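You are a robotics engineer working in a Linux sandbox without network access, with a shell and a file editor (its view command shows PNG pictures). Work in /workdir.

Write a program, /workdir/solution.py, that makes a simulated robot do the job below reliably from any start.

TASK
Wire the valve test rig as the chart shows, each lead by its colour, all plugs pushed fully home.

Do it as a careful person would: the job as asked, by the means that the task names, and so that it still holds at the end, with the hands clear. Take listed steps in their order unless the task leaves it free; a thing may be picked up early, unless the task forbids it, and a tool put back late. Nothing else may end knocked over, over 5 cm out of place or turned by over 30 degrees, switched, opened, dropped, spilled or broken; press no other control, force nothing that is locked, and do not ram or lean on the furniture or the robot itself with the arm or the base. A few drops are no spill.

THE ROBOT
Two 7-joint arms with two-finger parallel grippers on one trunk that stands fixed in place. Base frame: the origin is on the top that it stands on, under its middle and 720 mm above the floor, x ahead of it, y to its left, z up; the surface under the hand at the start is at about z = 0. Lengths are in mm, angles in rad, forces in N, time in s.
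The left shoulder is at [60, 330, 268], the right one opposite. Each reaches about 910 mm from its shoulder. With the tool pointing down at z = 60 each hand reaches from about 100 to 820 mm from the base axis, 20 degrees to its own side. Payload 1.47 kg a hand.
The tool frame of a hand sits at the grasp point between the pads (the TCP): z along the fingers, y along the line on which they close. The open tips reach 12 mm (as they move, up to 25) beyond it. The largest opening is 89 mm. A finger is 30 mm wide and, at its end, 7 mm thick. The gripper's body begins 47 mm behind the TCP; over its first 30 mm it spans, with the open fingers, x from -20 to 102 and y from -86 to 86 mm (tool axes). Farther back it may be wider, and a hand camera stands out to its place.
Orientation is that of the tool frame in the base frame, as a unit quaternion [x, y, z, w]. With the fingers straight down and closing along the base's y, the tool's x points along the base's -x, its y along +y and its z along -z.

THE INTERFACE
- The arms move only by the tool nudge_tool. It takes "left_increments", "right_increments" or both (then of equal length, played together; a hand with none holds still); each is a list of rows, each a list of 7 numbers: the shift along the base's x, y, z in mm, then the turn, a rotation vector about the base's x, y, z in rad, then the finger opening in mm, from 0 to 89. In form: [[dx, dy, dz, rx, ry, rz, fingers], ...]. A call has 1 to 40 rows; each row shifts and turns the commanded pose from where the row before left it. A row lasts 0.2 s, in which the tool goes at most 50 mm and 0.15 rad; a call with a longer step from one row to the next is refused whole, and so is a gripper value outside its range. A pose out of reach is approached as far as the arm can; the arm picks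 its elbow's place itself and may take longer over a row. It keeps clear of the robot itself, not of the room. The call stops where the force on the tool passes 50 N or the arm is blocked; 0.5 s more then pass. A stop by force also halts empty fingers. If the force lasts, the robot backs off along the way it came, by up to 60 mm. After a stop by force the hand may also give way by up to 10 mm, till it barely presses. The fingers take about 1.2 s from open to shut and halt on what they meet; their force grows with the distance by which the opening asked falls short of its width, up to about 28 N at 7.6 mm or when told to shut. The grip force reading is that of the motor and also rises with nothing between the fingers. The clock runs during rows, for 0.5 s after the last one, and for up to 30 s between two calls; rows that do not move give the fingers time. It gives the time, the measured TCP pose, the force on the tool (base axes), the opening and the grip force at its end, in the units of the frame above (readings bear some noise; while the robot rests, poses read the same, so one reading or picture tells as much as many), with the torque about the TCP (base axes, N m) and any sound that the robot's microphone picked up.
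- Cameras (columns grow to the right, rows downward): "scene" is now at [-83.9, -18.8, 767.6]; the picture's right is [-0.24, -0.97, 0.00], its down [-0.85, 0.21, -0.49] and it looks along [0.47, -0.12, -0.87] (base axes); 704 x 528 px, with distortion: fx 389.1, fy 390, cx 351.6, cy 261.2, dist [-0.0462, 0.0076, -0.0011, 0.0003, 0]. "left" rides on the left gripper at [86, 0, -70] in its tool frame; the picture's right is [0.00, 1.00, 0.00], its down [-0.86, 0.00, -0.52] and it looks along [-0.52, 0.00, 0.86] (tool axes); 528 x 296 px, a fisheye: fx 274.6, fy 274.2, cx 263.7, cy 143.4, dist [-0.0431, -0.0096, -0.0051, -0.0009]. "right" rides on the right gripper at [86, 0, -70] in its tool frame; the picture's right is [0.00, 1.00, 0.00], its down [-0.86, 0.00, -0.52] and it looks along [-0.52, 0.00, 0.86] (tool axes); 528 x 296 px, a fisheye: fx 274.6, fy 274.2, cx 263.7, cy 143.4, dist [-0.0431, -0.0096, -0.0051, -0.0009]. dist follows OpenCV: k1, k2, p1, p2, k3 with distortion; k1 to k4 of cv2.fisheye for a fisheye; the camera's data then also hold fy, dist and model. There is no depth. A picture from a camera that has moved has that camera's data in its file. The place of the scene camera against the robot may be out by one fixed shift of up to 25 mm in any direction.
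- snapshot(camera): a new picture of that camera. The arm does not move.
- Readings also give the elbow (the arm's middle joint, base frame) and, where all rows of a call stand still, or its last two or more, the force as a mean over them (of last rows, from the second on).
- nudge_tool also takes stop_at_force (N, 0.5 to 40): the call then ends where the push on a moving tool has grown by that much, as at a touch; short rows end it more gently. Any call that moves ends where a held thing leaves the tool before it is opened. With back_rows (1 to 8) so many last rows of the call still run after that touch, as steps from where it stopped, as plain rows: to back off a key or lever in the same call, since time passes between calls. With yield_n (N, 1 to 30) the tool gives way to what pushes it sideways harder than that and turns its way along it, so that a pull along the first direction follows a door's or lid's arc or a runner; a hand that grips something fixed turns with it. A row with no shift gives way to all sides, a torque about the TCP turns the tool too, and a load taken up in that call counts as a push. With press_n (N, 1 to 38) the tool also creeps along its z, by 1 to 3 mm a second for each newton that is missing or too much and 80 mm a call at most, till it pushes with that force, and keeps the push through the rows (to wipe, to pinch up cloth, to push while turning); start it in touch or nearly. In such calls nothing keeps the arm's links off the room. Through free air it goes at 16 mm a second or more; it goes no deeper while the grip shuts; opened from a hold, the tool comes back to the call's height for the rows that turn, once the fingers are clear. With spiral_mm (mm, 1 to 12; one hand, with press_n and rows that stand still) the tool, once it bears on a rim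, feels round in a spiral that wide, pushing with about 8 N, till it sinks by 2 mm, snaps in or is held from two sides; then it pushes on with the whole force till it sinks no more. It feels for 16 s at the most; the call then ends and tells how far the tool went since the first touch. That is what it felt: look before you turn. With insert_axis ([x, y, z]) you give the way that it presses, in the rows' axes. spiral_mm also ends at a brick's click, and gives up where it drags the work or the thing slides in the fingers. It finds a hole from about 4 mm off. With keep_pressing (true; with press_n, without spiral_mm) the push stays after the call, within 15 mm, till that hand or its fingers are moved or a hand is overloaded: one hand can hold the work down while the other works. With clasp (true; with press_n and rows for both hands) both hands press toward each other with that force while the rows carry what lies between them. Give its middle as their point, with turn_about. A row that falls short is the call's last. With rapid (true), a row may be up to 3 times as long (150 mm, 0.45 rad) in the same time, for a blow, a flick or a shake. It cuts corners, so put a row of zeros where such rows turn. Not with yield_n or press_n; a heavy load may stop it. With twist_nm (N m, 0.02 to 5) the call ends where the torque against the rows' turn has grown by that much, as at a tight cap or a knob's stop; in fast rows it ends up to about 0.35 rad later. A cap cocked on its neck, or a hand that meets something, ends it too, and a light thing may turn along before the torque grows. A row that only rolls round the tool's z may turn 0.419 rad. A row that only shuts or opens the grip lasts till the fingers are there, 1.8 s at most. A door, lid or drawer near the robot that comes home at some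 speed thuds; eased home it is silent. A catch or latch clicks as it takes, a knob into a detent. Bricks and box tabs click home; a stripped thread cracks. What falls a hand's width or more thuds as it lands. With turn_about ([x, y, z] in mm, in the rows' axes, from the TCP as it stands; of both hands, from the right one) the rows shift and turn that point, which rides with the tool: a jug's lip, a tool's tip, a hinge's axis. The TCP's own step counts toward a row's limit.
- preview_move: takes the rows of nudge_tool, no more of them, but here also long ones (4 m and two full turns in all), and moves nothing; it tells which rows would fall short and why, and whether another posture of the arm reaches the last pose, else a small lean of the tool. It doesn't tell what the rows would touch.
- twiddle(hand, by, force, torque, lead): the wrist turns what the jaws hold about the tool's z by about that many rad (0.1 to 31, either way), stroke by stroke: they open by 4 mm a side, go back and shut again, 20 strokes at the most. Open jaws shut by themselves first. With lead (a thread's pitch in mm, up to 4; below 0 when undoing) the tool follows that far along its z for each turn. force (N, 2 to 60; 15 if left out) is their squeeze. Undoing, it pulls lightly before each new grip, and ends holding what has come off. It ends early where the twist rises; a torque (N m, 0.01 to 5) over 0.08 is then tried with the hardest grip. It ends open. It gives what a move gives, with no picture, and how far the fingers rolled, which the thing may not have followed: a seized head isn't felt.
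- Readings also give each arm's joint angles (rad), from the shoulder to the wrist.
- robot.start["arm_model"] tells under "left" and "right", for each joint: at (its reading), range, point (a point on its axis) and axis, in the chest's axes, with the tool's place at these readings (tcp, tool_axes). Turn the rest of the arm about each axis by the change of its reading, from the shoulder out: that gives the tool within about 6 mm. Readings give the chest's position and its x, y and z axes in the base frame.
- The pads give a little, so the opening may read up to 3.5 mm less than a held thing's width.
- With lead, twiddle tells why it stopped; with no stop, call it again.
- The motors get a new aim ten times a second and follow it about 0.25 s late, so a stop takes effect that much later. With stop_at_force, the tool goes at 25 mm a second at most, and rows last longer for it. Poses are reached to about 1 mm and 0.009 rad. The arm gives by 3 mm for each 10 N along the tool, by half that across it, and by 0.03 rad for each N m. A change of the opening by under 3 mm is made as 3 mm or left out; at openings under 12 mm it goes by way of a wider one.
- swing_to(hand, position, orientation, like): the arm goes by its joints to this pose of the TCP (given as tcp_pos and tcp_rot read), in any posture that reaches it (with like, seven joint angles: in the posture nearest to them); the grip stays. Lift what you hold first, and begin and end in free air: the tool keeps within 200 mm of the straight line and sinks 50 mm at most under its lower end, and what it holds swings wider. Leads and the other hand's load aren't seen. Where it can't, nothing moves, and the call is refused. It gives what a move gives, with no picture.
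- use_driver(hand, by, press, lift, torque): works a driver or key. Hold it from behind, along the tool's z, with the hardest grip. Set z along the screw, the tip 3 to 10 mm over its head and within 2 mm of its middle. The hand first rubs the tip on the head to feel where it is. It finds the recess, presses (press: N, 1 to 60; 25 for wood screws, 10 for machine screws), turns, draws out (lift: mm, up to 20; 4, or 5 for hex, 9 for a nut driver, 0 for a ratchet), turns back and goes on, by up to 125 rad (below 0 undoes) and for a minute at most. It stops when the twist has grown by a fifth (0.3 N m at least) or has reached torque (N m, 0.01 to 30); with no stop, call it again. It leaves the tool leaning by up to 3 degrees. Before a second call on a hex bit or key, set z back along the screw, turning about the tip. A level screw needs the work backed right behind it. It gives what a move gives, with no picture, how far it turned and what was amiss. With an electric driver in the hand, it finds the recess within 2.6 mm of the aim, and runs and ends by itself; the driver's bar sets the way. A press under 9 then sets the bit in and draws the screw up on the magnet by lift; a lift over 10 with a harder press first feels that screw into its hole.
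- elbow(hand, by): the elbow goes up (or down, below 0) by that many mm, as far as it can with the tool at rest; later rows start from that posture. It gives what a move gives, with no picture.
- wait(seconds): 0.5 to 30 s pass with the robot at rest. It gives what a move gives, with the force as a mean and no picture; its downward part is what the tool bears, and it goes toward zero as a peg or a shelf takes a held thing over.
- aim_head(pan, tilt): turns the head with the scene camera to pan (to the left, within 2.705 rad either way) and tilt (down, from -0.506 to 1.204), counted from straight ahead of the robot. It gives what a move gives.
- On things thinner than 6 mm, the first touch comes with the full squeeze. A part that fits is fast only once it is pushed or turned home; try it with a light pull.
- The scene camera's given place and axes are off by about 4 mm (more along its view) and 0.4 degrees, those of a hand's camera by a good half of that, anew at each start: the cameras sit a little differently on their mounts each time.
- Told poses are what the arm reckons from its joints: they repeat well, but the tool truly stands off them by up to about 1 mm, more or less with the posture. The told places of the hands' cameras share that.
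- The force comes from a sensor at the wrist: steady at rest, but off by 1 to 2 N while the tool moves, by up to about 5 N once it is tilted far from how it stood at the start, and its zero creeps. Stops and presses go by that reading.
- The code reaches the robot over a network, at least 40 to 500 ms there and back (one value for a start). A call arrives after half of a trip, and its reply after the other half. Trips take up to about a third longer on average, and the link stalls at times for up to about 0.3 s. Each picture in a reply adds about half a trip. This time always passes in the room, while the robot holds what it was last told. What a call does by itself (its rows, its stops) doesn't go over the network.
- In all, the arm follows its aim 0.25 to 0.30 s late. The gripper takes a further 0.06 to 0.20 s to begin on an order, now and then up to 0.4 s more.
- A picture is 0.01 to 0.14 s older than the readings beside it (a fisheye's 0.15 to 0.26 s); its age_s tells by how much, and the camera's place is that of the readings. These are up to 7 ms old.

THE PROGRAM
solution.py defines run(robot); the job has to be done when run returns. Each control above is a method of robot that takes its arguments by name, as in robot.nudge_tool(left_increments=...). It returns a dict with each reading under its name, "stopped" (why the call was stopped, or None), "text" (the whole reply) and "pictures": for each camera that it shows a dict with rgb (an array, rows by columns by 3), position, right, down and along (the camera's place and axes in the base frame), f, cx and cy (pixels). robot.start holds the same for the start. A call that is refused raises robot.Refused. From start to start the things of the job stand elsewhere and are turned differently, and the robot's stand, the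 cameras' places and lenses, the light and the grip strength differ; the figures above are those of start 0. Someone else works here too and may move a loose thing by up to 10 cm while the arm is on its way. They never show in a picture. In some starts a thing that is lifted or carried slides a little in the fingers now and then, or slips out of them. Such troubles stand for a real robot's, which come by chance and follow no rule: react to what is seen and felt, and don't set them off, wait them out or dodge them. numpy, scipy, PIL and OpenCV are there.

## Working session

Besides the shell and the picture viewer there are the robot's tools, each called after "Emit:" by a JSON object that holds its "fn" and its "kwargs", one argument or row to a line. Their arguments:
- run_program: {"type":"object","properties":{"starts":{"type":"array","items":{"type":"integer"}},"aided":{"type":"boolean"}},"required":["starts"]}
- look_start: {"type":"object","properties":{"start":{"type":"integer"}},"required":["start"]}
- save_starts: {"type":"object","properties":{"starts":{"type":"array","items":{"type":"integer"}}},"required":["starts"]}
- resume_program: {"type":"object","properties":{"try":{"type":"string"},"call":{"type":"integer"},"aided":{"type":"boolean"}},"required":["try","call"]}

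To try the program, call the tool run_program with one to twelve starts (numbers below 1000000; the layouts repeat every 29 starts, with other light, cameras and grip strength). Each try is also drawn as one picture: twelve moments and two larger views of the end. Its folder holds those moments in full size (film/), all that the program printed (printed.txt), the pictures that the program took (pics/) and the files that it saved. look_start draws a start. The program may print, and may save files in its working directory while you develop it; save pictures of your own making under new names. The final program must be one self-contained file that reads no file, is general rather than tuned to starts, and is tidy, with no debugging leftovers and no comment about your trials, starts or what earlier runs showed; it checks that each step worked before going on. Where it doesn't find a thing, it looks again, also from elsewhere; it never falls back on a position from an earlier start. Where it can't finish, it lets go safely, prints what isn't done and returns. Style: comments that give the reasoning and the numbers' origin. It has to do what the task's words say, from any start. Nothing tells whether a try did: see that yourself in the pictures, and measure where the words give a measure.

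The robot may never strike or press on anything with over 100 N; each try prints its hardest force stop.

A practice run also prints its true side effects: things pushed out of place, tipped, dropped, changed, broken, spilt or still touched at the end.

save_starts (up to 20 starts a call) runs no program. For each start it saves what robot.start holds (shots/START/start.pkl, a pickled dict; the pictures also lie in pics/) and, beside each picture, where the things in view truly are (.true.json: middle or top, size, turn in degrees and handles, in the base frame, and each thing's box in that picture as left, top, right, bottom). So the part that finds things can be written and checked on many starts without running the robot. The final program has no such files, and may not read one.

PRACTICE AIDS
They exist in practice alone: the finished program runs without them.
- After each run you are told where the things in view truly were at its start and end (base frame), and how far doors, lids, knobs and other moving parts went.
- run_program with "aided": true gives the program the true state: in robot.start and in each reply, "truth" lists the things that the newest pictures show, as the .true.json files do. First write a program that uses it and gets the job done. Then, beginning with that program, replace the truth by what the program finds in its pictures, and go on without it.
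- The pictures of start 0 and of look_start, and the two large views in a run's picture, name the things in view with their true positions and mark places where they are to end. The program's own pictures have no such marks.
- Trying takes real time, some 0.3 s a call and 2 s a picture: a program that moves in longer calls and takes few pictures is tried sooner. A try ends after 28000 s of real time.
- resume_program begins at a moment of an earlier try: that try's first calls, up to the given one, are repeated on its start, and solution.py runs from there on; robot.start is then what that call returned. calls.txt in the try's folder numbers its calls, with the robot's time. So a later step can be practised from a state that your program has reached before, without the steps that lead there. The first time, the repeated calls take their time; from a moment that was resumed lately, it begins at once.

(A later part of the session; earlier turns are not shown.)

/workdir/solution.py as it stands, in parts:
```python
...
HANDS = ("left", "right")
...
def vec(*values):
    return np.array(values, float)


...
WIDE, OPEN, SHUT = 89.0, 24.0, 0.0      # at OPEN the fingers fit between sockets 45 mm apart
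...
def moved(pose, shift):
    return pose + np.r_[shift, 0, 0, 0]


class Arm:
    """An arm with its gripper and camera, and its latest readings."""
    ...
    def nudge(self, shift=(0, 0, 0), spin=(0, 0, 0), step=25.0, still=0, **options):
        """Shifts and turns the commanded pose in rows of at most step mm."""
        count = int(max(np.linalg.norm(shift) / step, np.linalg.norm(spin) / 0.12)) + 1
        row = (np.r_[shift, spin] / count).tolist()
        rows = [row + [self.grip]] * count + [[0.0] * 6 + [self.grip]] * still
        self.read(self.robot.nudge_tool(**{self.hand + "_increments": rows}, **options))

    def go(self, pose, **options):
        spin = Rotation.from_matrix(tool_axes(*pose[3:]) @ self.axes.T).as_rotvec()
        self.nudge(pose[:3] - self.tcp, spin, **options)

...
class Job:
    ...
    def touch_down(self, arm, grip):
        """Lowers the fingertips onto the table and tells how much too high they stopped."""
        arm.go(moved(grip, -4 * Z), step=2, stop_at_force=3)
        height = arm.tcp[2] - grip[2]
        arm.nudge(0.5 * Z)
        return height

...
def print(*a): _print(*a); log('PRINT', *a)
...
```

View /workdir/v/m.png

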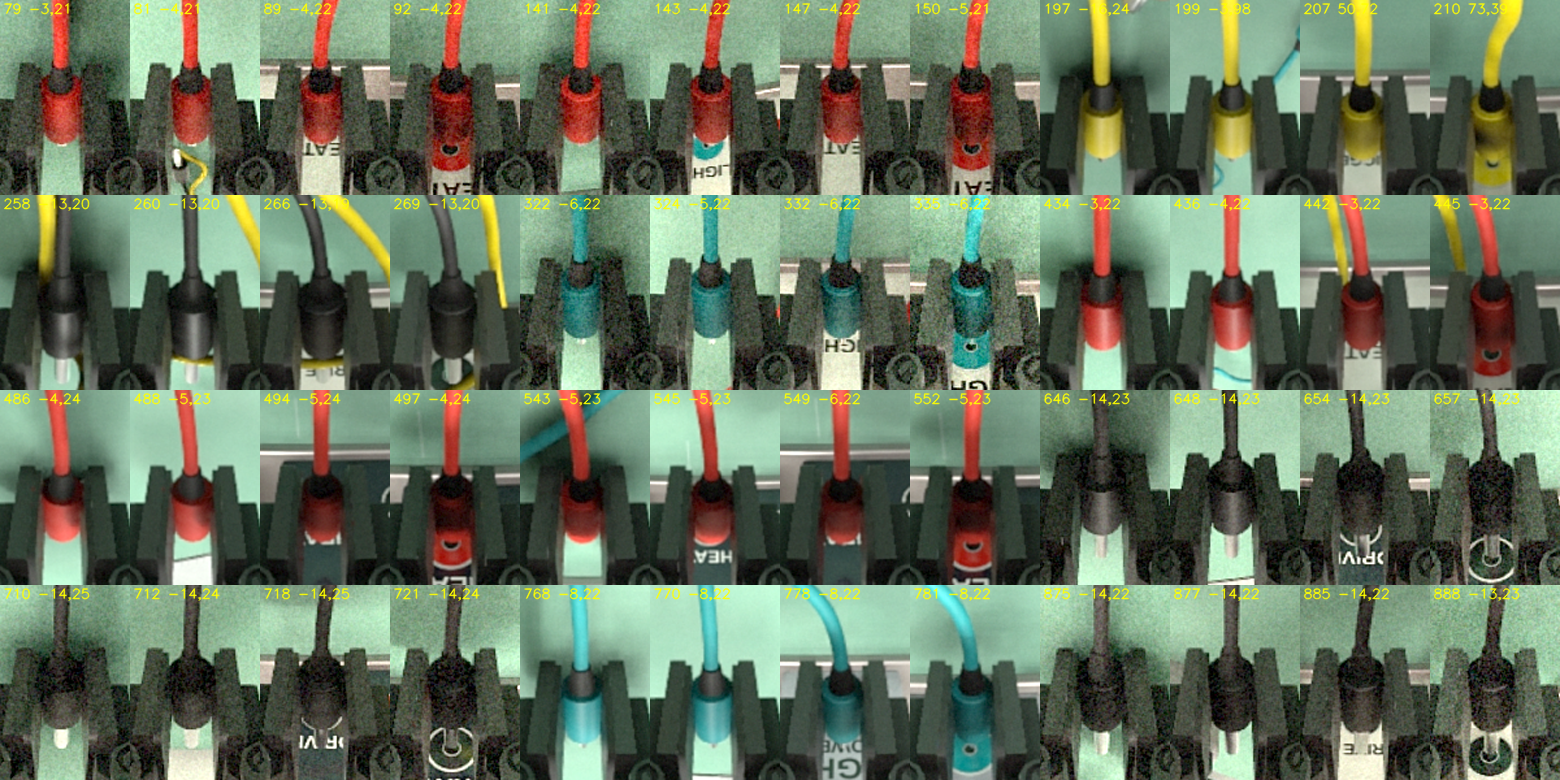

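```bash
cd /workdir && sed -n '85,97p' runs/016_start4/calls.txt | cut -c1-110; grep -E "^(49[5-9]|50[0-2]|44[3-9]|45[0-4]) " runs/016_start4/log.txt | cut -c1-190 | sed 's/insert<connect/ins/; s/stop_at_force/SAF/; s/nudge//; s/  */ /g'
cat > src/x_probe.py <<'E'

def run(robot):
    hand=min(HANDS,key=lambda h:robot.start[h+'_tcp_pos'][2]); arm=Arm(robot,hand); arm.grip=SHUT
    arm.nudge(still=3); p0=arm.pose; rest=arm.force; out=[]
    np.set_printoptions(precision=1,suppress=True); print(p0[:3])
    for dy,dz in [(d,0) for d in (-2.4,-1.6,-.8,0,.8,1.6,2.4)]+[(0,d) for d in (-2.4,-1.6,-.8,.8,1.6,2.4)]:
        arm.go(moved(p0,vec(0,dy,dz))); arm.go(moved(p0,vec(0,dy,dz)),still=1); a=arm.tcp
        arm.nudge(10.5*X,step=1.2,still=3)
        print((a-p0[:3])[1:],'->',arm.tcp-p0[:3]-5*X,'F',arm.force-rest)
        arm.nudge(-10.5*X,step=3)
E
cat src/[a-w]_*.py src/x_probe.py > solution.py
```

```text
85 90.4 s swing_to
86 91.6 s swing_to
87 92.7 s swing_to
88 93.7 s swing_to
89 93.8 s snapshot
90 95.1 s nudge_tool
91 97.3 s nudge_tool
92 97.3 s snapshot
93 101.0 s nudge_tool
94 118.5 s nudge_tool
95 119.8 s nudge_tool
96 121.0 s nudge_tool
97 122.3 s nudge_tool
443 t557 ins l [ 10.4 0.2 -33.8] -> [372.8 -9.9 60.9] [ -0.3 0.1 -10. ] F [-0.2 -0.3 0.1] op 14.0 
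444 t559 ins l SAF [13.6 -0.1 -0. ] -> [387. -9.6 60.9] [ -0.2 -0.4 -10. ] F [-0.4 -0.5 -0.1] op 14.0 
445 ins snap left
446 t563 ins l SAF [10. -0. 0.] -> [394. -10.1 60.8] [ -0.2 -0.4 -10. ] F [-0.8 -0.8 0.2] op 14.0 stopped in row 17 (left hand): the force on the tool change
447 t565 ins l [0. 0. 0.] -> [394. -10.1 60.8] [ -0.2 -0.4 -10. ] F [-0.4 -0.4 0.3] op 14.0 
448 t566 ins l [2.2 0. 0.1] -> [394.2 -10.1 61. ] [-0.3 0.1 -9.8] F [-2.9 -1.8 -0.9] op 14.0 
449 t567 ins l [ 2.2 -0.4 -0.2] -> [395.6 -10.4 60.9] [ -0.1 0.2 -10.1] F [-5.9 -0.1 1.5] op 14.0 
450 t568 ins l [2.2 0.1 0.5] -> [396.3 -10.6 61.1] [ 0.3 -0. -9.8] F [-7.3 0.5 1.2] op 14.0 
451 t570 ins l [2.2 0.3 0.4] -> [397.1 -10.4 61. ] [ 0. 0.2 -9.8] F [-8.9 -0.2 1.3] op 14.0 
452 t571 ins l [2.2 0.1 0.4] -> [399.2 -10.1 60.9] [-0.5 -0.1 -9.6] F [-8.7 -1. -0.4] op 14.0 
453 t572 ins l [ 2.2 -0.1 -0.1] -> [400.4 -10.4 61. ] [-0.1 -0.1 -9.8] F [-11.1 -0.4 0.8] op 14.0 snap 
454 t574 ins l [-6.8 -0.3 -0.9] -> [400.3 -10.5 61. ] [-0. -0.1 -9.9] F [ 0. -0.8 -2.6] op 14.0 
495 t617 ins l [ 9.5 -0.3 -34.2] -> [370.7 194.4 61.3] [ -0.4 -0.2 -14.4] F [-0.3 -0.4 0.2] op 14.0 
496 t619 ins l SAF [13.4 0.6 0.5] -> [384.2 195.6 61.9] [ 0.1 -0.1 -13.8] F [-0.1 -0.1 0.2] op 14.0 
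497 ins snap left
498 t622 ins l SAF [10. -0. 0.] -> [388.7 195.2 62. ] [ 0.2 -0.1 -13.8] F [ 0. -0.3 0.2] op 14.0 stopped in row 13 (left hand): the force on the tool change
499 t634 ins l spiral_mm [0. 0. 0.] -> [398.6 193. 63. ] [ 0.4 2.8 -10.7] F [-1.1 0.2 0. ] op 14.0 snap stopped in row 3 (left hand): it sank and bears again, or is h
500 t636 ins l [0. 0. 0.] -> [398.6 193. 63. ] [ 0.4 2.8 -10.8] F [-0.3 -0.2 0.2] op 14.0 
501 t637 ins l [ 2.2 -0. 0. ] -> [397.8 193.8 62.4] [ 0.5 1.1 -12.3] F [-5.9 1.3 1.9] op 14.0 
502 t638 ins l [2.2 0.4 0.5] -> [397.6 194.3 62. ] [ 0.1 0.5 -13.2] F [-8.6 1.4 1.7] op 14.0 
```

Emit:
{"fn": "resume_program", "kwargs": {
  "try": "016_start4",
  "call": 91,
  "aided": true
}}

```text
start 4: the program ran to its end; ended at 183 s after 53 calls; force stops 0; side effects: rig heat a lead a is still touched; picture: runs/017_start4/film.png
truly, at the start (base frame, mm): black lead middle [305.0, -277.0, 3.0]; black plug middle [309.0, -88.0, 8.0], turned 7.0 degrees; black plug middle [299.0, -465.0, 8.0], turned 43.0 degrees; black lead middle [160.0, 193.0, 3.0]; black plug middle [108.0, 12.0, 8.0], turned 148.0 degrees; black plug middle [210.0, 375.0, 8.0], turned 156.0 degrees; red lead middle [355.0, 278.0, 3.0]; red plug middle [338.0, 101.0, 7.0], turned 169.0 degrees; red plug middle [369.0, 456.0, 7.0], turned 160.0 degrees; red lead middle [223.0, -210.0, 3.0]; red plug middle [267.0, -37.0, 7.0], turned 43.0 degrees; red plug middle [178.0, -382.0, 7.0], turned 26.0 degrees; teal lead middle [246.0, 218.0, 3.0]; teal plug middle [222.0, 38.0, 7.0], turned 11.0 degrees; teal plug middle [269.0, 396.0, 7.0], turned 167.0 degrees; yellow lead middle [313.0, -134.0, 3.0]
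truly, at the end (base frame, mm): black lead middle [305.0, -277.0, 3.0]; black plug middle [309.0, -88.0, 8.0], turned 7.0 degrees; black plug middle [299.0, -465.0, 8.0], turned 43.0 degrees; black lead middle [160.0, 193.0, 3.0]; black plug middle [108.0, 12.0, 8.0], turned 148.0 degrees; black plug middle [210.0, 375.0, 8.0], turned 156.0 degrees; red lead middle [313.0, 241.0, 19.0]; red plug middle [394.0, 124.0, 43.0], turned 2.0 degrees; red plug middle [346.0, 405.0, 7.0], turned -26.0 degrees; red lead middle [223.0, -210.0, 3.0]; red plug middle [267.0, -37.0, 7.0], turned 43.0 degrees; teal lead middle [246.0, 218.0, 3.0]; teal plug middle [222.0, 38.0, 7.0], turned 11.0 degrees; teal plug middle [269.0, 396.0, 7.0], turned 167.0 degrees; yellow lead middle [313.0, -134.0, 3.0]; yellow plug middle [269.0, 40.0, 7.0], turned 18.0 degrees
[385.7 125.   60.8]
[-2.  -0.3] -> [ 2.6 -1.1  0.4] F [-4.6  1.5  1. ]
[-1.6 -1.2] -> [ 2.6 -0.8 -0.1] F [-5.1  0.   1.5]
[-1.  -0.7] -> [ 2.7 -0.8 -0.1] F [-5.8 -2.6  2.9]
[0.3 0.4] -> [ 2.6 -0.1  0.1] F [-4.8 -2.2  2.4]
[1.  0.2] -> [ 3.1  0.  -0.6] F [-6.7 -4.8  3.6]
[ 1.7 -0.3] -> [ 3.1 -0.5 -0.8] F [-5.7 -4.4  2.9]
[3.  0.3] -> [ 0.9  3.9 -1.1] F [-7.  -0.2  1.4]
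[-0.3 -2.9] -> [ 1.9  0.1 -2.1] F [-7.  -2.3  3.4]
[ 0.2 -1.4] -> [ 2.8 -0.1 -1.2] F [-5.8 -4.3  3.7]
[ 0.  -0.3] -> [ 2.7 -0.2 -0.6] F [-5.8 -1.9  2.6]
[0.4 0.6] -> [ 2.7 -0.2  0.3] F [-5.6 -3.8  1.8]
[-0.1  1.6] -> [ 3.  -0.3  1.3] F [-5.1 -3.6  1.5]
[-0.8  2.8] -> [ 2.9 -0.5  2.8] F [-5.3 -2.3  2.4]
```

```bash
cd /workdir && ls && cat mk.sh && wc -l src/* && cat src/a_base.py src/b_cam.py
```

```text
cam.py
dev.py
ins.py
kin.py
m1.py
mk.sh
mont.py
pics
rigs12.pkl
runs
shots
solution.py
src
start0
t10.py
t11.py
t12.py
t13.py
t14.py
t14b.py
t15.py
t16.py
t17.py
t2.py
t3.py
t4.py
t5.py
t6.py
t7.py
t8.py
t9.py
t_ba.py
t_cal.py
v
zoom.py
#!/bin/bash
cd /workdir; if [ "$1" = final ]; then cat src/[a-w]_*.py > solution.py; else cat src/[a-w]_*.py src/z_debug.py > solution.py; fi
python3 -c "import ast;ast.parse(open('solution.py').read())" && wc -l solution.py
  122 src/a_base.py
  171 src/b_cam.py
  103 src/c_rig.py
   83 src/d_plug.py
   89 src/e_plan.py
  107 src/f_leads.py
   71 src/g_arm.py
  302 src/h_job.py
   30 src/x_collect.py
   71 src/x_exp1.py
   27 src/x_exp2.py
   37 src/x_exp3.py
    9 src/x_mast.py
   10 src/x_probe.py
   51 src/z_debug.py
 1283 total
from functools import cached_property
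from itertools import permutations

import cv2
import numpy as np
from scipy import ndimage, optimize, sparse
from scipy.sparse import csgraph
from scipy.spatial.transform import Rotation

HANDS = ("left", "right")
SIDE = {"left": 1.0, "right": -1.0}
X, Y, Z = np.eye(3)


def vec(*values):
    return np.array(values, float)


def unit(v):
    return v / np.linalg.norm(v, axis=-1, keepdims=True)


def wrap(angle):
    return (angle + np.pi) % (2 * np.pi) - np.pi


def turn(axis, angle):
    """Rotation matrix about a unit axis; a stack of them for an array of angles."""
    return Rotation.from_rotvec(np.multiply.outer(angle, axis)).as_matrix()


def heading(yaw):
    return vec(np.cos(yaw), np.sin(yaw), 0.0)


def box_distance(points, boxes):
    """Distance to the nearest of several boxes, each given by its low and high corner."""
    gap = np.maximum(boxes[:, 0] - points[..., None, :], points[..., None, :] - boxes[:, 1])
    return np.linalg.norm(np.maximum(gap, 0), axis=-1).min(-1)


def behind_boxes(points, eye, boxes):
    """Whether any box stands between the eye and each point."""
    share = (boxes - points[:, None, None]) / (eye - points + 1e-9)[:, None, None]
    return (np.maximum(share.min(2).max(2), 0) < np.minimum(share.max(2).min(2), 1)).any(1)


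def segment_distance(points, a, b):
    along = np.clip(((points - a) * (b - a)).sum(-1) / (((b - a) ** 2).sum(-1) + 1e-9), 0, 1)
    return np.linalg.norm(points - a - along[..., None] * (b - a), axis=-1)


def tool_axes(yaw, tilt, roll=0.0):
    """Tool frame for a plug that points along yaw: the fingers close across it and lean
    forward by tilt, the camera is behind it, and roll leans the hand about the plug."""
    return turn(Z, yaw) @ turn(X, roll) @ turn(Y, -tilt) @ np.diag([-1.0, 1.0, -1.0])


# ---------------------------------------------------------------------------- kinematics

# Link offsets with all joints at zero, read off robot.start["arm_model"]. The joints turn
# about z, y, z, y, z, y, z; on the left arm the z joints count the other way.
UPPER_ARM = vec(52.5, 0.0, 293.0)
FOREARM = vec(-77.5, 0.0, 342.5)
WRIST_TO_TCP = vec(-76.0, 0.0, 246.9)
JOINT_LOW = vec(-3.054, -2.024, -3.054, -0.052, -3.054, -1.658, -3.054)
JOINT_HIGH = vec(3.054, 2.059, 3.054, 3.159, 3.054, 3.106, 3.054)


def shoulder(hand):
    return vec(60.0, 330.0 * SIDE[hand], 268.0)


def forward(hand, joints):
    """Elbow, wrist, TCP and tool axes for rows of seven joint angles."""
    q = np.atleast_2d(joints) * np.where(np.arange(7) % 2, 1.0, -SIDE[hand])
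    frame = turn(Z, q[:, 0]) @ turn(Y, q[:, 1]) @ turn(Z, q[:, 2])
    elbow = shoulder(hand) + frame @ UPPER_ARM
    frame = frame @ turn(Y, q[:, 3])
    wrist = elbow + frame @ FOREARM
    frame = frame @ turn(Z, q[:, 4]) @ turn(Y, q[:, 5])
    return elbow, wrist, wrist + frame @ WRIST_TO_TCP, frame @ turn(Z, q[:, 6] + np.pi)


def postures(hand, tcp, axes, step=0.05):
    """All postures that reach a pose, sampled over the last joint. That joint fixes the wrist
    point, the wrist's distance fixes the elbow's bend, and the arm then swivels about the
    shoulder-wrist line until the axes of joints 5 and 6 are square."""
    sign = -SIDE[hand]
    q7 = np.arange(-2.95, 2.951, step)
    frame6 = axes @ turn(Z, -np.pi - sign * q7)
    line = tcp - frame6 @ WRIST_TO_TCP - shoulder(hand)
    a, b = np.linalg.norm(UPPER_ARM), np.linalg.norm(FOREARM)
    cos_bend = ((line ** 2).sum(1) - a * a - b * b) / (2 * a * b)
    q4 = (np.arccos(np.clip(cos_bend, -1, 1)) + np.arctan2(UPPER_ARM[0], UPPER_ARM[2])
          - np.arctan2(FOREARM[0], FOREARM[2]))
    bend = turn(Y, q4)
    along, local = unit(line), unit(UPPER_ARM + bend @ FOREARM)
    normal = np.cross(local, Y)
    axis5, axis6 = bend[:, :, 2], frame6[:, :, 1]
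    lengthwise = (axis6 * along).sum(1)
    e1 = unit(axis6 - lengthwise[:, None] * along)
    cos_swivel = (-(axis5 * local).sum(1) * lengthwise
                  / ((axis5 * normal).sum(1) * (axis6 * e1).sum(1)))
    solvable = (abs(cos_bend) < 1) & (abs(cos_swivel) < 1)
    sin_swivel = np.sqrt(np.clip(1 - cos_swivel ** 2, 0, 1))
    found = []
    for way in (1, -1):
        n = cos_swivel[:, None] * e1 + way * sin_swivel[:, None] * np.cross(along, e1)
        frame3 = (np.stack([along, np.cross(n, along), n], 2)
                  @ np.stack([local, np.broadcast_to(Y, local.shape), normal], 1))
        rest = (frame3 @ bend).transpose(0, 2, 1) @ frame6
        for lean in (1, -1):
            q = np.stack([sign * np.arctan2(lean * frame3[:, 1, 2], lean * frame3[:, 0, 2]),
                          lean * np.arccos(np.clip(frame3[:, 2, 2], -1, 1)),
                          sign * np.arctan2(lean * frame3[:, 2, 1], -lean * frame3[:, 2, 0]),
                          q4,
                          sign * np.arctan2(-rest[:, 0, 1], rest[:, 1, 1]),
                          np.arctan2(-rest[:, 2, 0], rest[:, 2, 2]),
                          q7], 1)
            found.append(q[solvable & ((q > JOINT_LOW + 0.04) & (q < JOINT_HIGH - 0.04)).all(1)])
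    return np.concatenate(found)


# ------------------------------------------------------------------------------- pictures

def sample(image, pixels):
    """Bilinear values of an image at an array of (column, row) pairs."""
    flat = pixels.reshape(-1, 2).astype(np.float32)
    grid = np.resize(flat, (len(flat) // 1024 + 1, 1024, 2))      # remap limits both sides
    values = cv2.remap(image, grid, None, cv2.INTER_LINEAR, borderMode=cv2.BORDER_REPLICATE)
    return values.reshape((-1,) + image.shape[2:])[:len(flat)].reshape(
        pixels.shape[:-1] + image.shape[2:])


def ramp(value, none, full):
    return np.clip((value - none) / (full - none), 0, 1)


def grid(*ranges):
    """All combinations of the ranges' values, one to a row."""
    return np.stack(np.meshgrid(*ranges, indexing="ij"), -1).reshape(-1, len(ranges)).astype(float)


def climb(score, start, steps, rounds=4):
    """Local maximum of a vectorised score, by ever finer grids of five values to an axis."""
    best, offsets = np.array(start, float), grid(*[np.arange(-2, 3)] * len(steps)) * steps
    for _ in range(rounds):
        values = score(best + offsets)
        best, offsets = best + offsets[values.argmax()], offsets / 2
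    return best, values.max()


class View:
    """A picture with its camera. mount is a shift that corrects the camera's told place, in
    its own axes; hand is (TCP, tool axes, opening) if it rides on a gripper."""

    def __init__(self, picture, mount=(0, 0, 0), hand=None):
        self.picture, self.hand = picture, hand
        self.axes = np.array([picture["right"], picture["down"], picture["along"]], float).T
        self.position = picture["position"] + self.axes @ mount

    def project(self, points):
        x, y, z = np.moveaxis((points - self.position) @ self.axes, -1, 0)
        lens, k = self.picture, self.picture["dist"]
        r = np.maximum(np.hypot(x, y), 1e-9)
        angle = np.minimum(np.arctan2(r, z), 1.25)
        if lens["model"] == "fisheye":
            t = angle * angle
            scale = angle * (1 + t * (k[0] + t * (k[1] + t * (k[2] + t * k[3])))) / r
        else:
            t = np.tan(angle) ** 2
            scale = np.sqrt(t) * (1 + t * (k[0] + t * k[1])) / r
        return np.stack([lens["cx"] + lens["f"] * x * scale,
                         lens["cy"] + lens["fy"] * y * scale], -1)

    def pixel_size(self, points):
        return np.linalg.norm(points - self.position, axis=-1) / self.picture["f"]

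    @cached_property
    def clear(self):
        """1 where the picture shows the room: inside its edge and not behind the own fingers."""
        rows, columns = np.shape(self.picture["rgb"])[:2]
        mask = np.zeros((rows, columns), np.uint8)
        mask[1:-1, 1:-1] = 1
        if self.hand is not None:
            # The fisheye's image circle ends at 0.96 of its focal length.
            v, u = np.mgrid[:rows, :columns]
            mask[np.hypot(u - self.picture["cx"], v - self.picture["cy"])
                 > 0.94 * self.picture["f"]] = 0
            tcp, axes, opening = self.hand
            tip = finger_tip(opening)
            for side in (1, -1):
                # Fingertip, finger and knuckle: reach outward, and ends behind the tip.
                for wide, near, far in ((8.5, -0.5, 20), (14.5, 13, 50), (33, 48, 62), (52, 60, 85)):
                    corners = grid((-15.5, 0, 15.5), (-0.3, wide), (tip - near, tip - far))
                    corners = (corners + Y * opening / 2) * (1, side, 1)
                    outline = np.round(self.project(tcp + corners @ axes.T)).astype(np.int32)
                    cv2.fillConvexPoly(mask, cv2.convexHull(outline), 0)
        return mask.astype(np.float32)

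    @cached_property
    def paint(self):
        """How much each pixel has of each lead's colour, and of the bare mat. Colours are log
        ratios to the green mat, which cancels light and cast: red/green is +1.5 on red, -0.6 on
        teal and +0.33 on anything grey, blue/green is -1.3 on yellow. Each ramp passes one half
        where the lead covers half a pixel."""
        rgb = cv2.GaussianBlur(np.asarray(self.picture["rgb"], np.float32), (0, 0), 0.7) + 4
        r, g, b = np.moveaxis(rgb, -1, 0)
        green = (g > 1.18 * r) & (g > 1.08 * b) & (g > 30)
        if green.sum() < 200:
            green = g > 0
        u, v = (np.log(c / g) - np.median(np.log(c / g)[green]) for c in (r, b))
        mat = ramp(np.hypot(u, v), 0.16, 0.08)
        # The mat's brightness nearby tells a black lead from a shadow.
        light = ((cv2.GaussianBlur(g * mat, (0, 0), 9) + 0.01 * np.median(g[green]))
                 / (cv2.GaussianBlur(mat, (0, 0), 9) + 0.01))
        bright, grey = g / light, np.minimum(ramp(u, 0.62, 0.42), ramp(v, -0.15, -0.03))
        maps = {"red": np.minimum(ramp(u, 0.42, 0.86), ramp(v, -0.6, -0.3)),
                "teal": np.minimum(ramp(u, -0.1, -0.38), ramp(v, -0.08, 0.04)),
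                "yellow": ramp(bright * (1 - np.exp(v)), 0.2, 0.75) * ramp(u, 0.1, 0.3),
                "black": np.minimum.reduce([ramp(bright, 0.88, 0.52), ramp(u, 0.0, 0.13), grey]),
                "metal": np.minimum.reduce([ramp(bright, 0.6, 0.85), ramp(u, 0.05, 0.17), grey]),
                "mat": mat}
        # A cable seen from afar is too thin to reach its full colour; a black one is known by
        # being dark and away from the others.
        cyan = (b - r) / light
        cables = {"red cable": np.minimum(ramp(u, 0.42, 0.62), ramp(v, -0.3, -0.15)),
                  "teal cable": ramp(cyan - np.median(cyan[green]), 0.06, 0.16) * ramp(u, 0, -0.1),
                  "yellow cable": ramp(v, -0.2, -0.45) * ramp(u, 0.1, 0.25)}
        coloured = ndimage.maximum_filter(np.maximum.reduce(list(cables.values())), 5)
        maps.update(cables, **{"black cable": ramp(bright, 0.88, 0.7) * ramp(coloured, 0.8, 0.4)})
        return {name: (shade * self.clear).astype(np.float32) for name, shade in maps.items()}

    def shade(self, colour, points):
        return sample(self.paint[colour], self.project(points))

    def shows(self, points):
        return sample(self.clear, self.project(points)) > 0.5


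def finger_tip(opening):
    """How far the fingertips stand beyond the TCP: they swing on links 55 mm long."""
    return np.sqrt(55.0 ** 2 - (opening / 2 - 9.0) ** 2) - 30.0


def calibrate_mount(views):
    """The correction of a hand camera's place that fits the outline of its own open fingers.
    The brightest of several pictures gives the dark fingers a light ground all round."""
    tcp, axes, opening = views[-1].hand
    picture, half = views[-1].picture, opening / 2
    bright = np.max([np.asarray(view.picture["rgb"], np.float32)[..., 1] for view in views], 0)
    # Straight edges of a finger in the tool frame: from, to, outward, number of points.
    edges = (((15, half + 2, 10.8), (15, half + 5.5, 10.8), Z, 6),
             ((15, half + 7.15, 10), (15, half + 7.15, -1), Y, 10),
             ((15, half + 8.1, -8), (15, half + 8.1, -21), Y, 10),
             ((11, half, 11.47), (-11, half, 11.47), Z, 14),
             ((-14.95, half, 6), (-14.95, half, -15), -X, 14))
    points, outward, along = np.moveaxis(np.array(
        [np.array([point, out, unit(np.subtract(b, a))]) * (1, side, 1) @ axes.T
         for side in (1, -1) for a, b, out, count in edges for point in np.linspace(a, b, count)]),
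        1, 0)
    points = points + tcp
    told = View(picture)
    pixels = told.project(points)
    normal = unit(told.project(points + 0.1 * along) - pixels)[:, ::-1] * (1, -1)
    normal *= np.sign((normal * (told.project(points + 0.1 * outward) - pixels)).sum(1))[:, None]

    # Coarse: the shift in the picture and along the view with dark inside and light outside.
    shifts, logs, best = grid(np.arange(-20, 21), np.arange(-20, 21)), np.log(bright + 15), -np.inf
    for depth in np.arange(-9, 9.1, 1.5):
        at = View(picture, depth * Z).project(points) + shifts[:, None]
        inside = sample(logs, at - 2 * normal)
        fit = (np.minimum(sample(logs, at + 2 * normal) - inside, 0.7) - inside).mean(1)
        if fit.max() > best:
            best, pixels = fit.max(), at[fit.argmax()]
            mount = np.r_[-0.4 * shifts[fit.argmax()], depth]     # 0.4 mm to a pixel

    # Fine: each edge to a fraction of a pixel, weighed against the told place's accuracy.
    across = np.arange(-4, 4.01, 0.25)
    for _ in range(3):
        profile = sample(bright, pixels[:, None] + across[:, None] * normal[:, None])
        dark, light = profile[:, :5].mean(1), profile[:, -5:].mean(1)
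        share = np.clip((profile - dark[:, None]) / np.maximum(light - dark, 1)[:, None], -0.1, 1.1)
        edge = pixels + (4.125 - 0.25 * share.sum(1))[:, None] * normal

        def misfit(guess):
            off = ((View(picture, guess).project(points) - edge) * normal).sum(1)
            return np.r_[off * (light - dark > 25) / 0.5, guess / 3]

        mount = optimize.least_squares(misfit, mount, loss="soft_l1").x
        pixels = View(picture, mount).project(points)
    return mount
```

```bash
cd /workdir && cat src/c_rig.py src/d_plug.py
```

```text
# ------------------------------------------------------------------------------- the rig

# Sockets as (place along the rig from the controller's middle, to the left; lead colour).
SOCKETS = {
    "LIGHT POWER": (315.0, "teal"), "VALVE A DRIVE": (227.5, "black"),
    "VALVE A HEAT": (182.5, "red"), "HEAT A": (112.5, "red"), "LIGHT": (67.5, "teal"),
    "DRIVE A": (22.5, "black"), "HEAT B": (-22.5, "red"), "DRIVE B": (-67.5, "black"),
    "TRIGGER": (-112.5, "yellow"), "VALVE B HEAT": (-182.5, "red"),
    "VALVE B DRIVE": (-227.5, "black"), "CAMERA TRIGGER": (-315.0, "yellow"),
}
# The chart: controller socket, and the unit's port that its lead goes to.
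CHART = (("DRIVE A", "VALVE A DRIVE"), ("DRIVE B", "VALVE B DRIVE"), ("HEAT A", "VALVE A HEAT"),
         ("HEAT B", "VALVE B HEAT"), ("LIGHT", "LIGHT POWER"), ("TRIGGER", "CAMERA TRIGGER"))
SOCKET_HEIGHT, DISC_RADIUS = 40.0, 11.0

# Fixed things as boxes (low corner, high corner) in the rig's frame.
FIXTURES = np.array([
    [[0, 280, 0], [60, 350, 88]],            # light
    [[0, 158, 0], [60, 252, 122]],           # valve A
    [[22, 168, 0], [50, 240, 190]],          # its syringe and knob
    [[0, -137, 0], [100, 137, 103]],         # controller
    [[0, -252, 0], [60, -158, 122]],         # valve B
    [[22, -242, 0], [50, -170, 190]],        # its syringe and knob
    [[0, -350, 0], [60, -280, 130]],         # camera
    [[110, -215, 0], [300, 215, 500]],       # chart
    [[290, -900, 0], [900, 900, 2000]],      # wall behind
    [[-900, -900, 0], [900, -595, 2000]],    # wall on the right
    [[-300, 640, 0], [300, 1200, 60]],       # work on the next bench
    [[-60, 740, 0], [300, 1200, 400]],       # its chart
], float)
# The scene camera's mast in the base frame: foot, bracket and post.
MAST = np.array([[[-55, -52, 0], [52, 52, 85]], [[-130, -30, 80], [76, 30, 120]],
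                 [[-130, -25, 120], [5, 25, 900]]], float)


class Rig:
    """The rig's frame: origin on the table under the middle of the controller's face,
    x into the sockets."""

    def __init__(self, x, y, yaw=0.0):
        self.origin, self.yaw, self.axes = vec(x, y, 0.0), yaw, turn(Z, yaw)
        self.inward = self.axes[:, 0]

    def to_base(self, points):
        return self.origin + np.asarray(points, float) @ self.axes.T

    def from_base(self, points):
        return (points - self.origin) @ self.axes

    def socket(self, name):
        return self.to_base([0.0, SOCKETS[name][0], SOCKET_HEIGHT])

    def gap(self, points):
        """Distance from points to the nearest fixed thing."""
        return np.minimum(box_distance(self.from_base(points), FIXTURES), box_distance(points, MAST))


def disc_contrast(view, places, edge):
    """For rows of (x, y, z, yaw) of the rig: the summed contrast of the eight coloured socket
    discs, between rings that run edge mm inside and outside their rims."""
    angle = np.arange(12) * np.pi / 6
    ring = np.multiply.outer([DISC_RADIUS - edge, DISC_RADIUS + edge],
                             [np.cos(angle), np.sin(angle)]).transpose(1, 0, 2)
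    x, y, z, yaw = places.T[:, :, None, None]
    total = 0
    for offset, colour in SOCKETS.values():
        if colour != "black":
            along = offset + ring[0]
            points = np.stack([x - along * np.sin(yaw), y + along * np.cos(yaw),
                               z + SOCKET_HEIGHT + ring[1]], -1)
            shade = view.shade(colour, points).mean(-1)
            total = total + shade[:, 0] - shade[:, 1]
    return total


def find_rig(views, near=None):
    """The rig that fits the socket discs in these views best, or None if few of them fit."""
    def fit(edge):
        return lambda places: sum(disc_contrast(view, np.insert(places, 2, 0, 1), edge)
                                  for view in views)

    if near is None:
        places = grid(np.arange(300, 520, 5), np.arange(-340, 260, 5), [0])
    else:
        places = grid(*[np.arange(-45, 46, 3)] * 2, [0]) + np.r_[near.origin[:2], near.yaw]
    best, score = climb(fit(4), places[fit(4)(places).argmax()], (2, 2, 0.015), 2)
    if score < 1.8:
        return None
    return Rig(*climb(fit(1.5), best, (1, 1, 0.006))[0])


def scene_mount(picture, rig):
    """The shift of the scene camera's place that puts the socket discs where the rig is."""
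    view = View(picture)

    def fit(edge):
        return lambda places: disc_contrast(view, np.insert(places, 3, rig.yaw, 1), edge)

    places = rig.origin + grid(*[np.arange(-36, 37, 4)] * 3)
    seen = climb(fit(2.5), places[fit(4)(places).argmax()], (2, 2, 2), 3)[0]
    return (rig.origin - seen) @ view.axes


# ------------------------------------------------------------------------------ the plugs

# A plug is a black cone, a round body and a pin; its place is the middle of the body.
CONE, BODY = 10.0, 28.0
RADIUS = {"red": 7.0, "teal": 7.0, "yellow": 7.0, "black": 8.0}
PIN = {"red": 10.0, "teal": 14.0, "yellow": 14.0, "black": 30.0}


class Plug:
    def __init__(self, colour, centre, axis, fit=1.0):
        self.colour, self.centre, self.axis, self.fit = colour, centre, axis, fit
        self.yaw = np.arctan2(axis[1], axis[0])
        self.tail = centre - (BODY / 2 + CONE) * axis       # where the cable begins


def plug_fit(view, colour, centre, axis, edge):
    """How well plugs with these rows of middles and axes fit a view: about 1 where the colour
    fills the body's outline to edge mm from its rim and ends there, with the cable behind."""
    r, half = RADIUS[colour], BODY / 2
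    sight = unit(centre - view.position)
    across = np.cross(axis, sight)
    sine = np.maximum(np.linalg.norm(across, axis=-1, keepdims=True), 0.3)
    across, slant = across / sine, (axis * sight).sum(-1, keepdims=True) / sine

    def shade(along, aside, paint=colour):
        """Mean of a paint over points along the axis, on a line that runs aside of it."""
        along = np.broadcast_to(along, (len(centre), np.shape(along)[-1]))
        return view.shade(paint, (centre + aside * across)[:, None]
                          + along[..., None] * axis[:, None]).mean(1)

    def bulge(aside):
        """Seen at a slant, the body's upper side lies this much farther along the axis."""
        return slant * np.sqrt(r * r - aside * aside)

    span, shoulder_line = np.linspace(-1, 1, 5) * (half - edge / sine), r - 1.3
    inside = np.array([shade(span + bulge(t), t) for t in (edge - r, 0, r - edge)])
    beside = np.mean([shade([-11, -4, 4, 11], t) for t in (-r - edge, r + edge)], 0)
    beyond = np.mean([shade(vec(-1, 1) * (half + abs(bulge(t)) + edge / sine), t)
                      for t in (-shoulder_line, shoulder_line)], 0)
    fit = (inside.mean(0) + inside.min(0)) / 2 - 0.8 * beside - 0.4 * beyond
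    rear, front = (way * (half + np.maximum(way * bulge(0), 0)) for way in (-1, 1))
    cone = np.mean([shade(rear - vec(3, 6), t, "black") - shade(front + vec(3, 6), t, "black")
                    for t in (-2.5, 0, 2.5)], 0)
    cable = shade(-vec(28, 32, 36), 0, colour + " cable")
    pin = half + PIN[colour] * vec(0.35, 0.6, 0.85)
    pin = shade(pin, 0, "metal") - shade(-pin, 0, "metal")
    return 0.7 * fit + 0.1 * (cone + cable + pin)


def find_plugs(view, colour, spots):
    """The plugs of a colour that lie on the table at any of these spots, 3 mm apart."""
    def fit(edge):
        def score(places):
            x, y, yaw = places.T
            return plug_fit(view, colour, np.c_[x, y, 0 * x + RADIUS[colour]],
                            np.c_[np.cos(yaw), np.sin(yaw), 0 * x], edge)
        return score

    spots = spots * (1, 1, 0) + RADIUS[colour] * Z
    spots = spots[view.shade(colour, spots) > 0.5]
    yaws = np.arange(24) * np.pi / 12
    places = np.c_[np.repeat(spots[:, :2], len(yaws), 0), np.tile(yaws, len(spots))]
    scores = fit(2.6)(places) if len(places) else np.zeros(0)
    found = []
    while len(scores) and scores.max() > 0.3:
        place = places[scores.argmax()]
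        scores[np.linalg.norm(places[:, :2] - place[:2], axis=1) < 13] = 0
        edge = np.clip(1.3 * view.pixel_size(np.r_[place[:2], 0]), 1.0, 2.6)
        (x, y, yaw), score = climb(fit(edge), place, (1.2, 1.2, 0.1))
        found.append(Plug(colour, vec(x, y, RADIUS[colour]), heading(yaw), score))
    # A plug has some mat round it, and two fits to the same patch of the picture are one plug.
    kept = []
    for plug in sorted(found, key=lambda plug: -plug.fit):
        sight = unit(plug.centre - view.position)
        ring = plug.centre + 24 * turn(Z, yaws) @ X
        if plug.fit > 0.42 and view.shade("mat", ring).mean() > 0.15 and not any(
                segment_distance(*[np.cross(point - other.centre, sight) for point in
                                   (plug.centre, other.tail, other.centre + 20 * other.axis)]) < 11
                for other in kept):
            kept.append(plug)
    return kept
```

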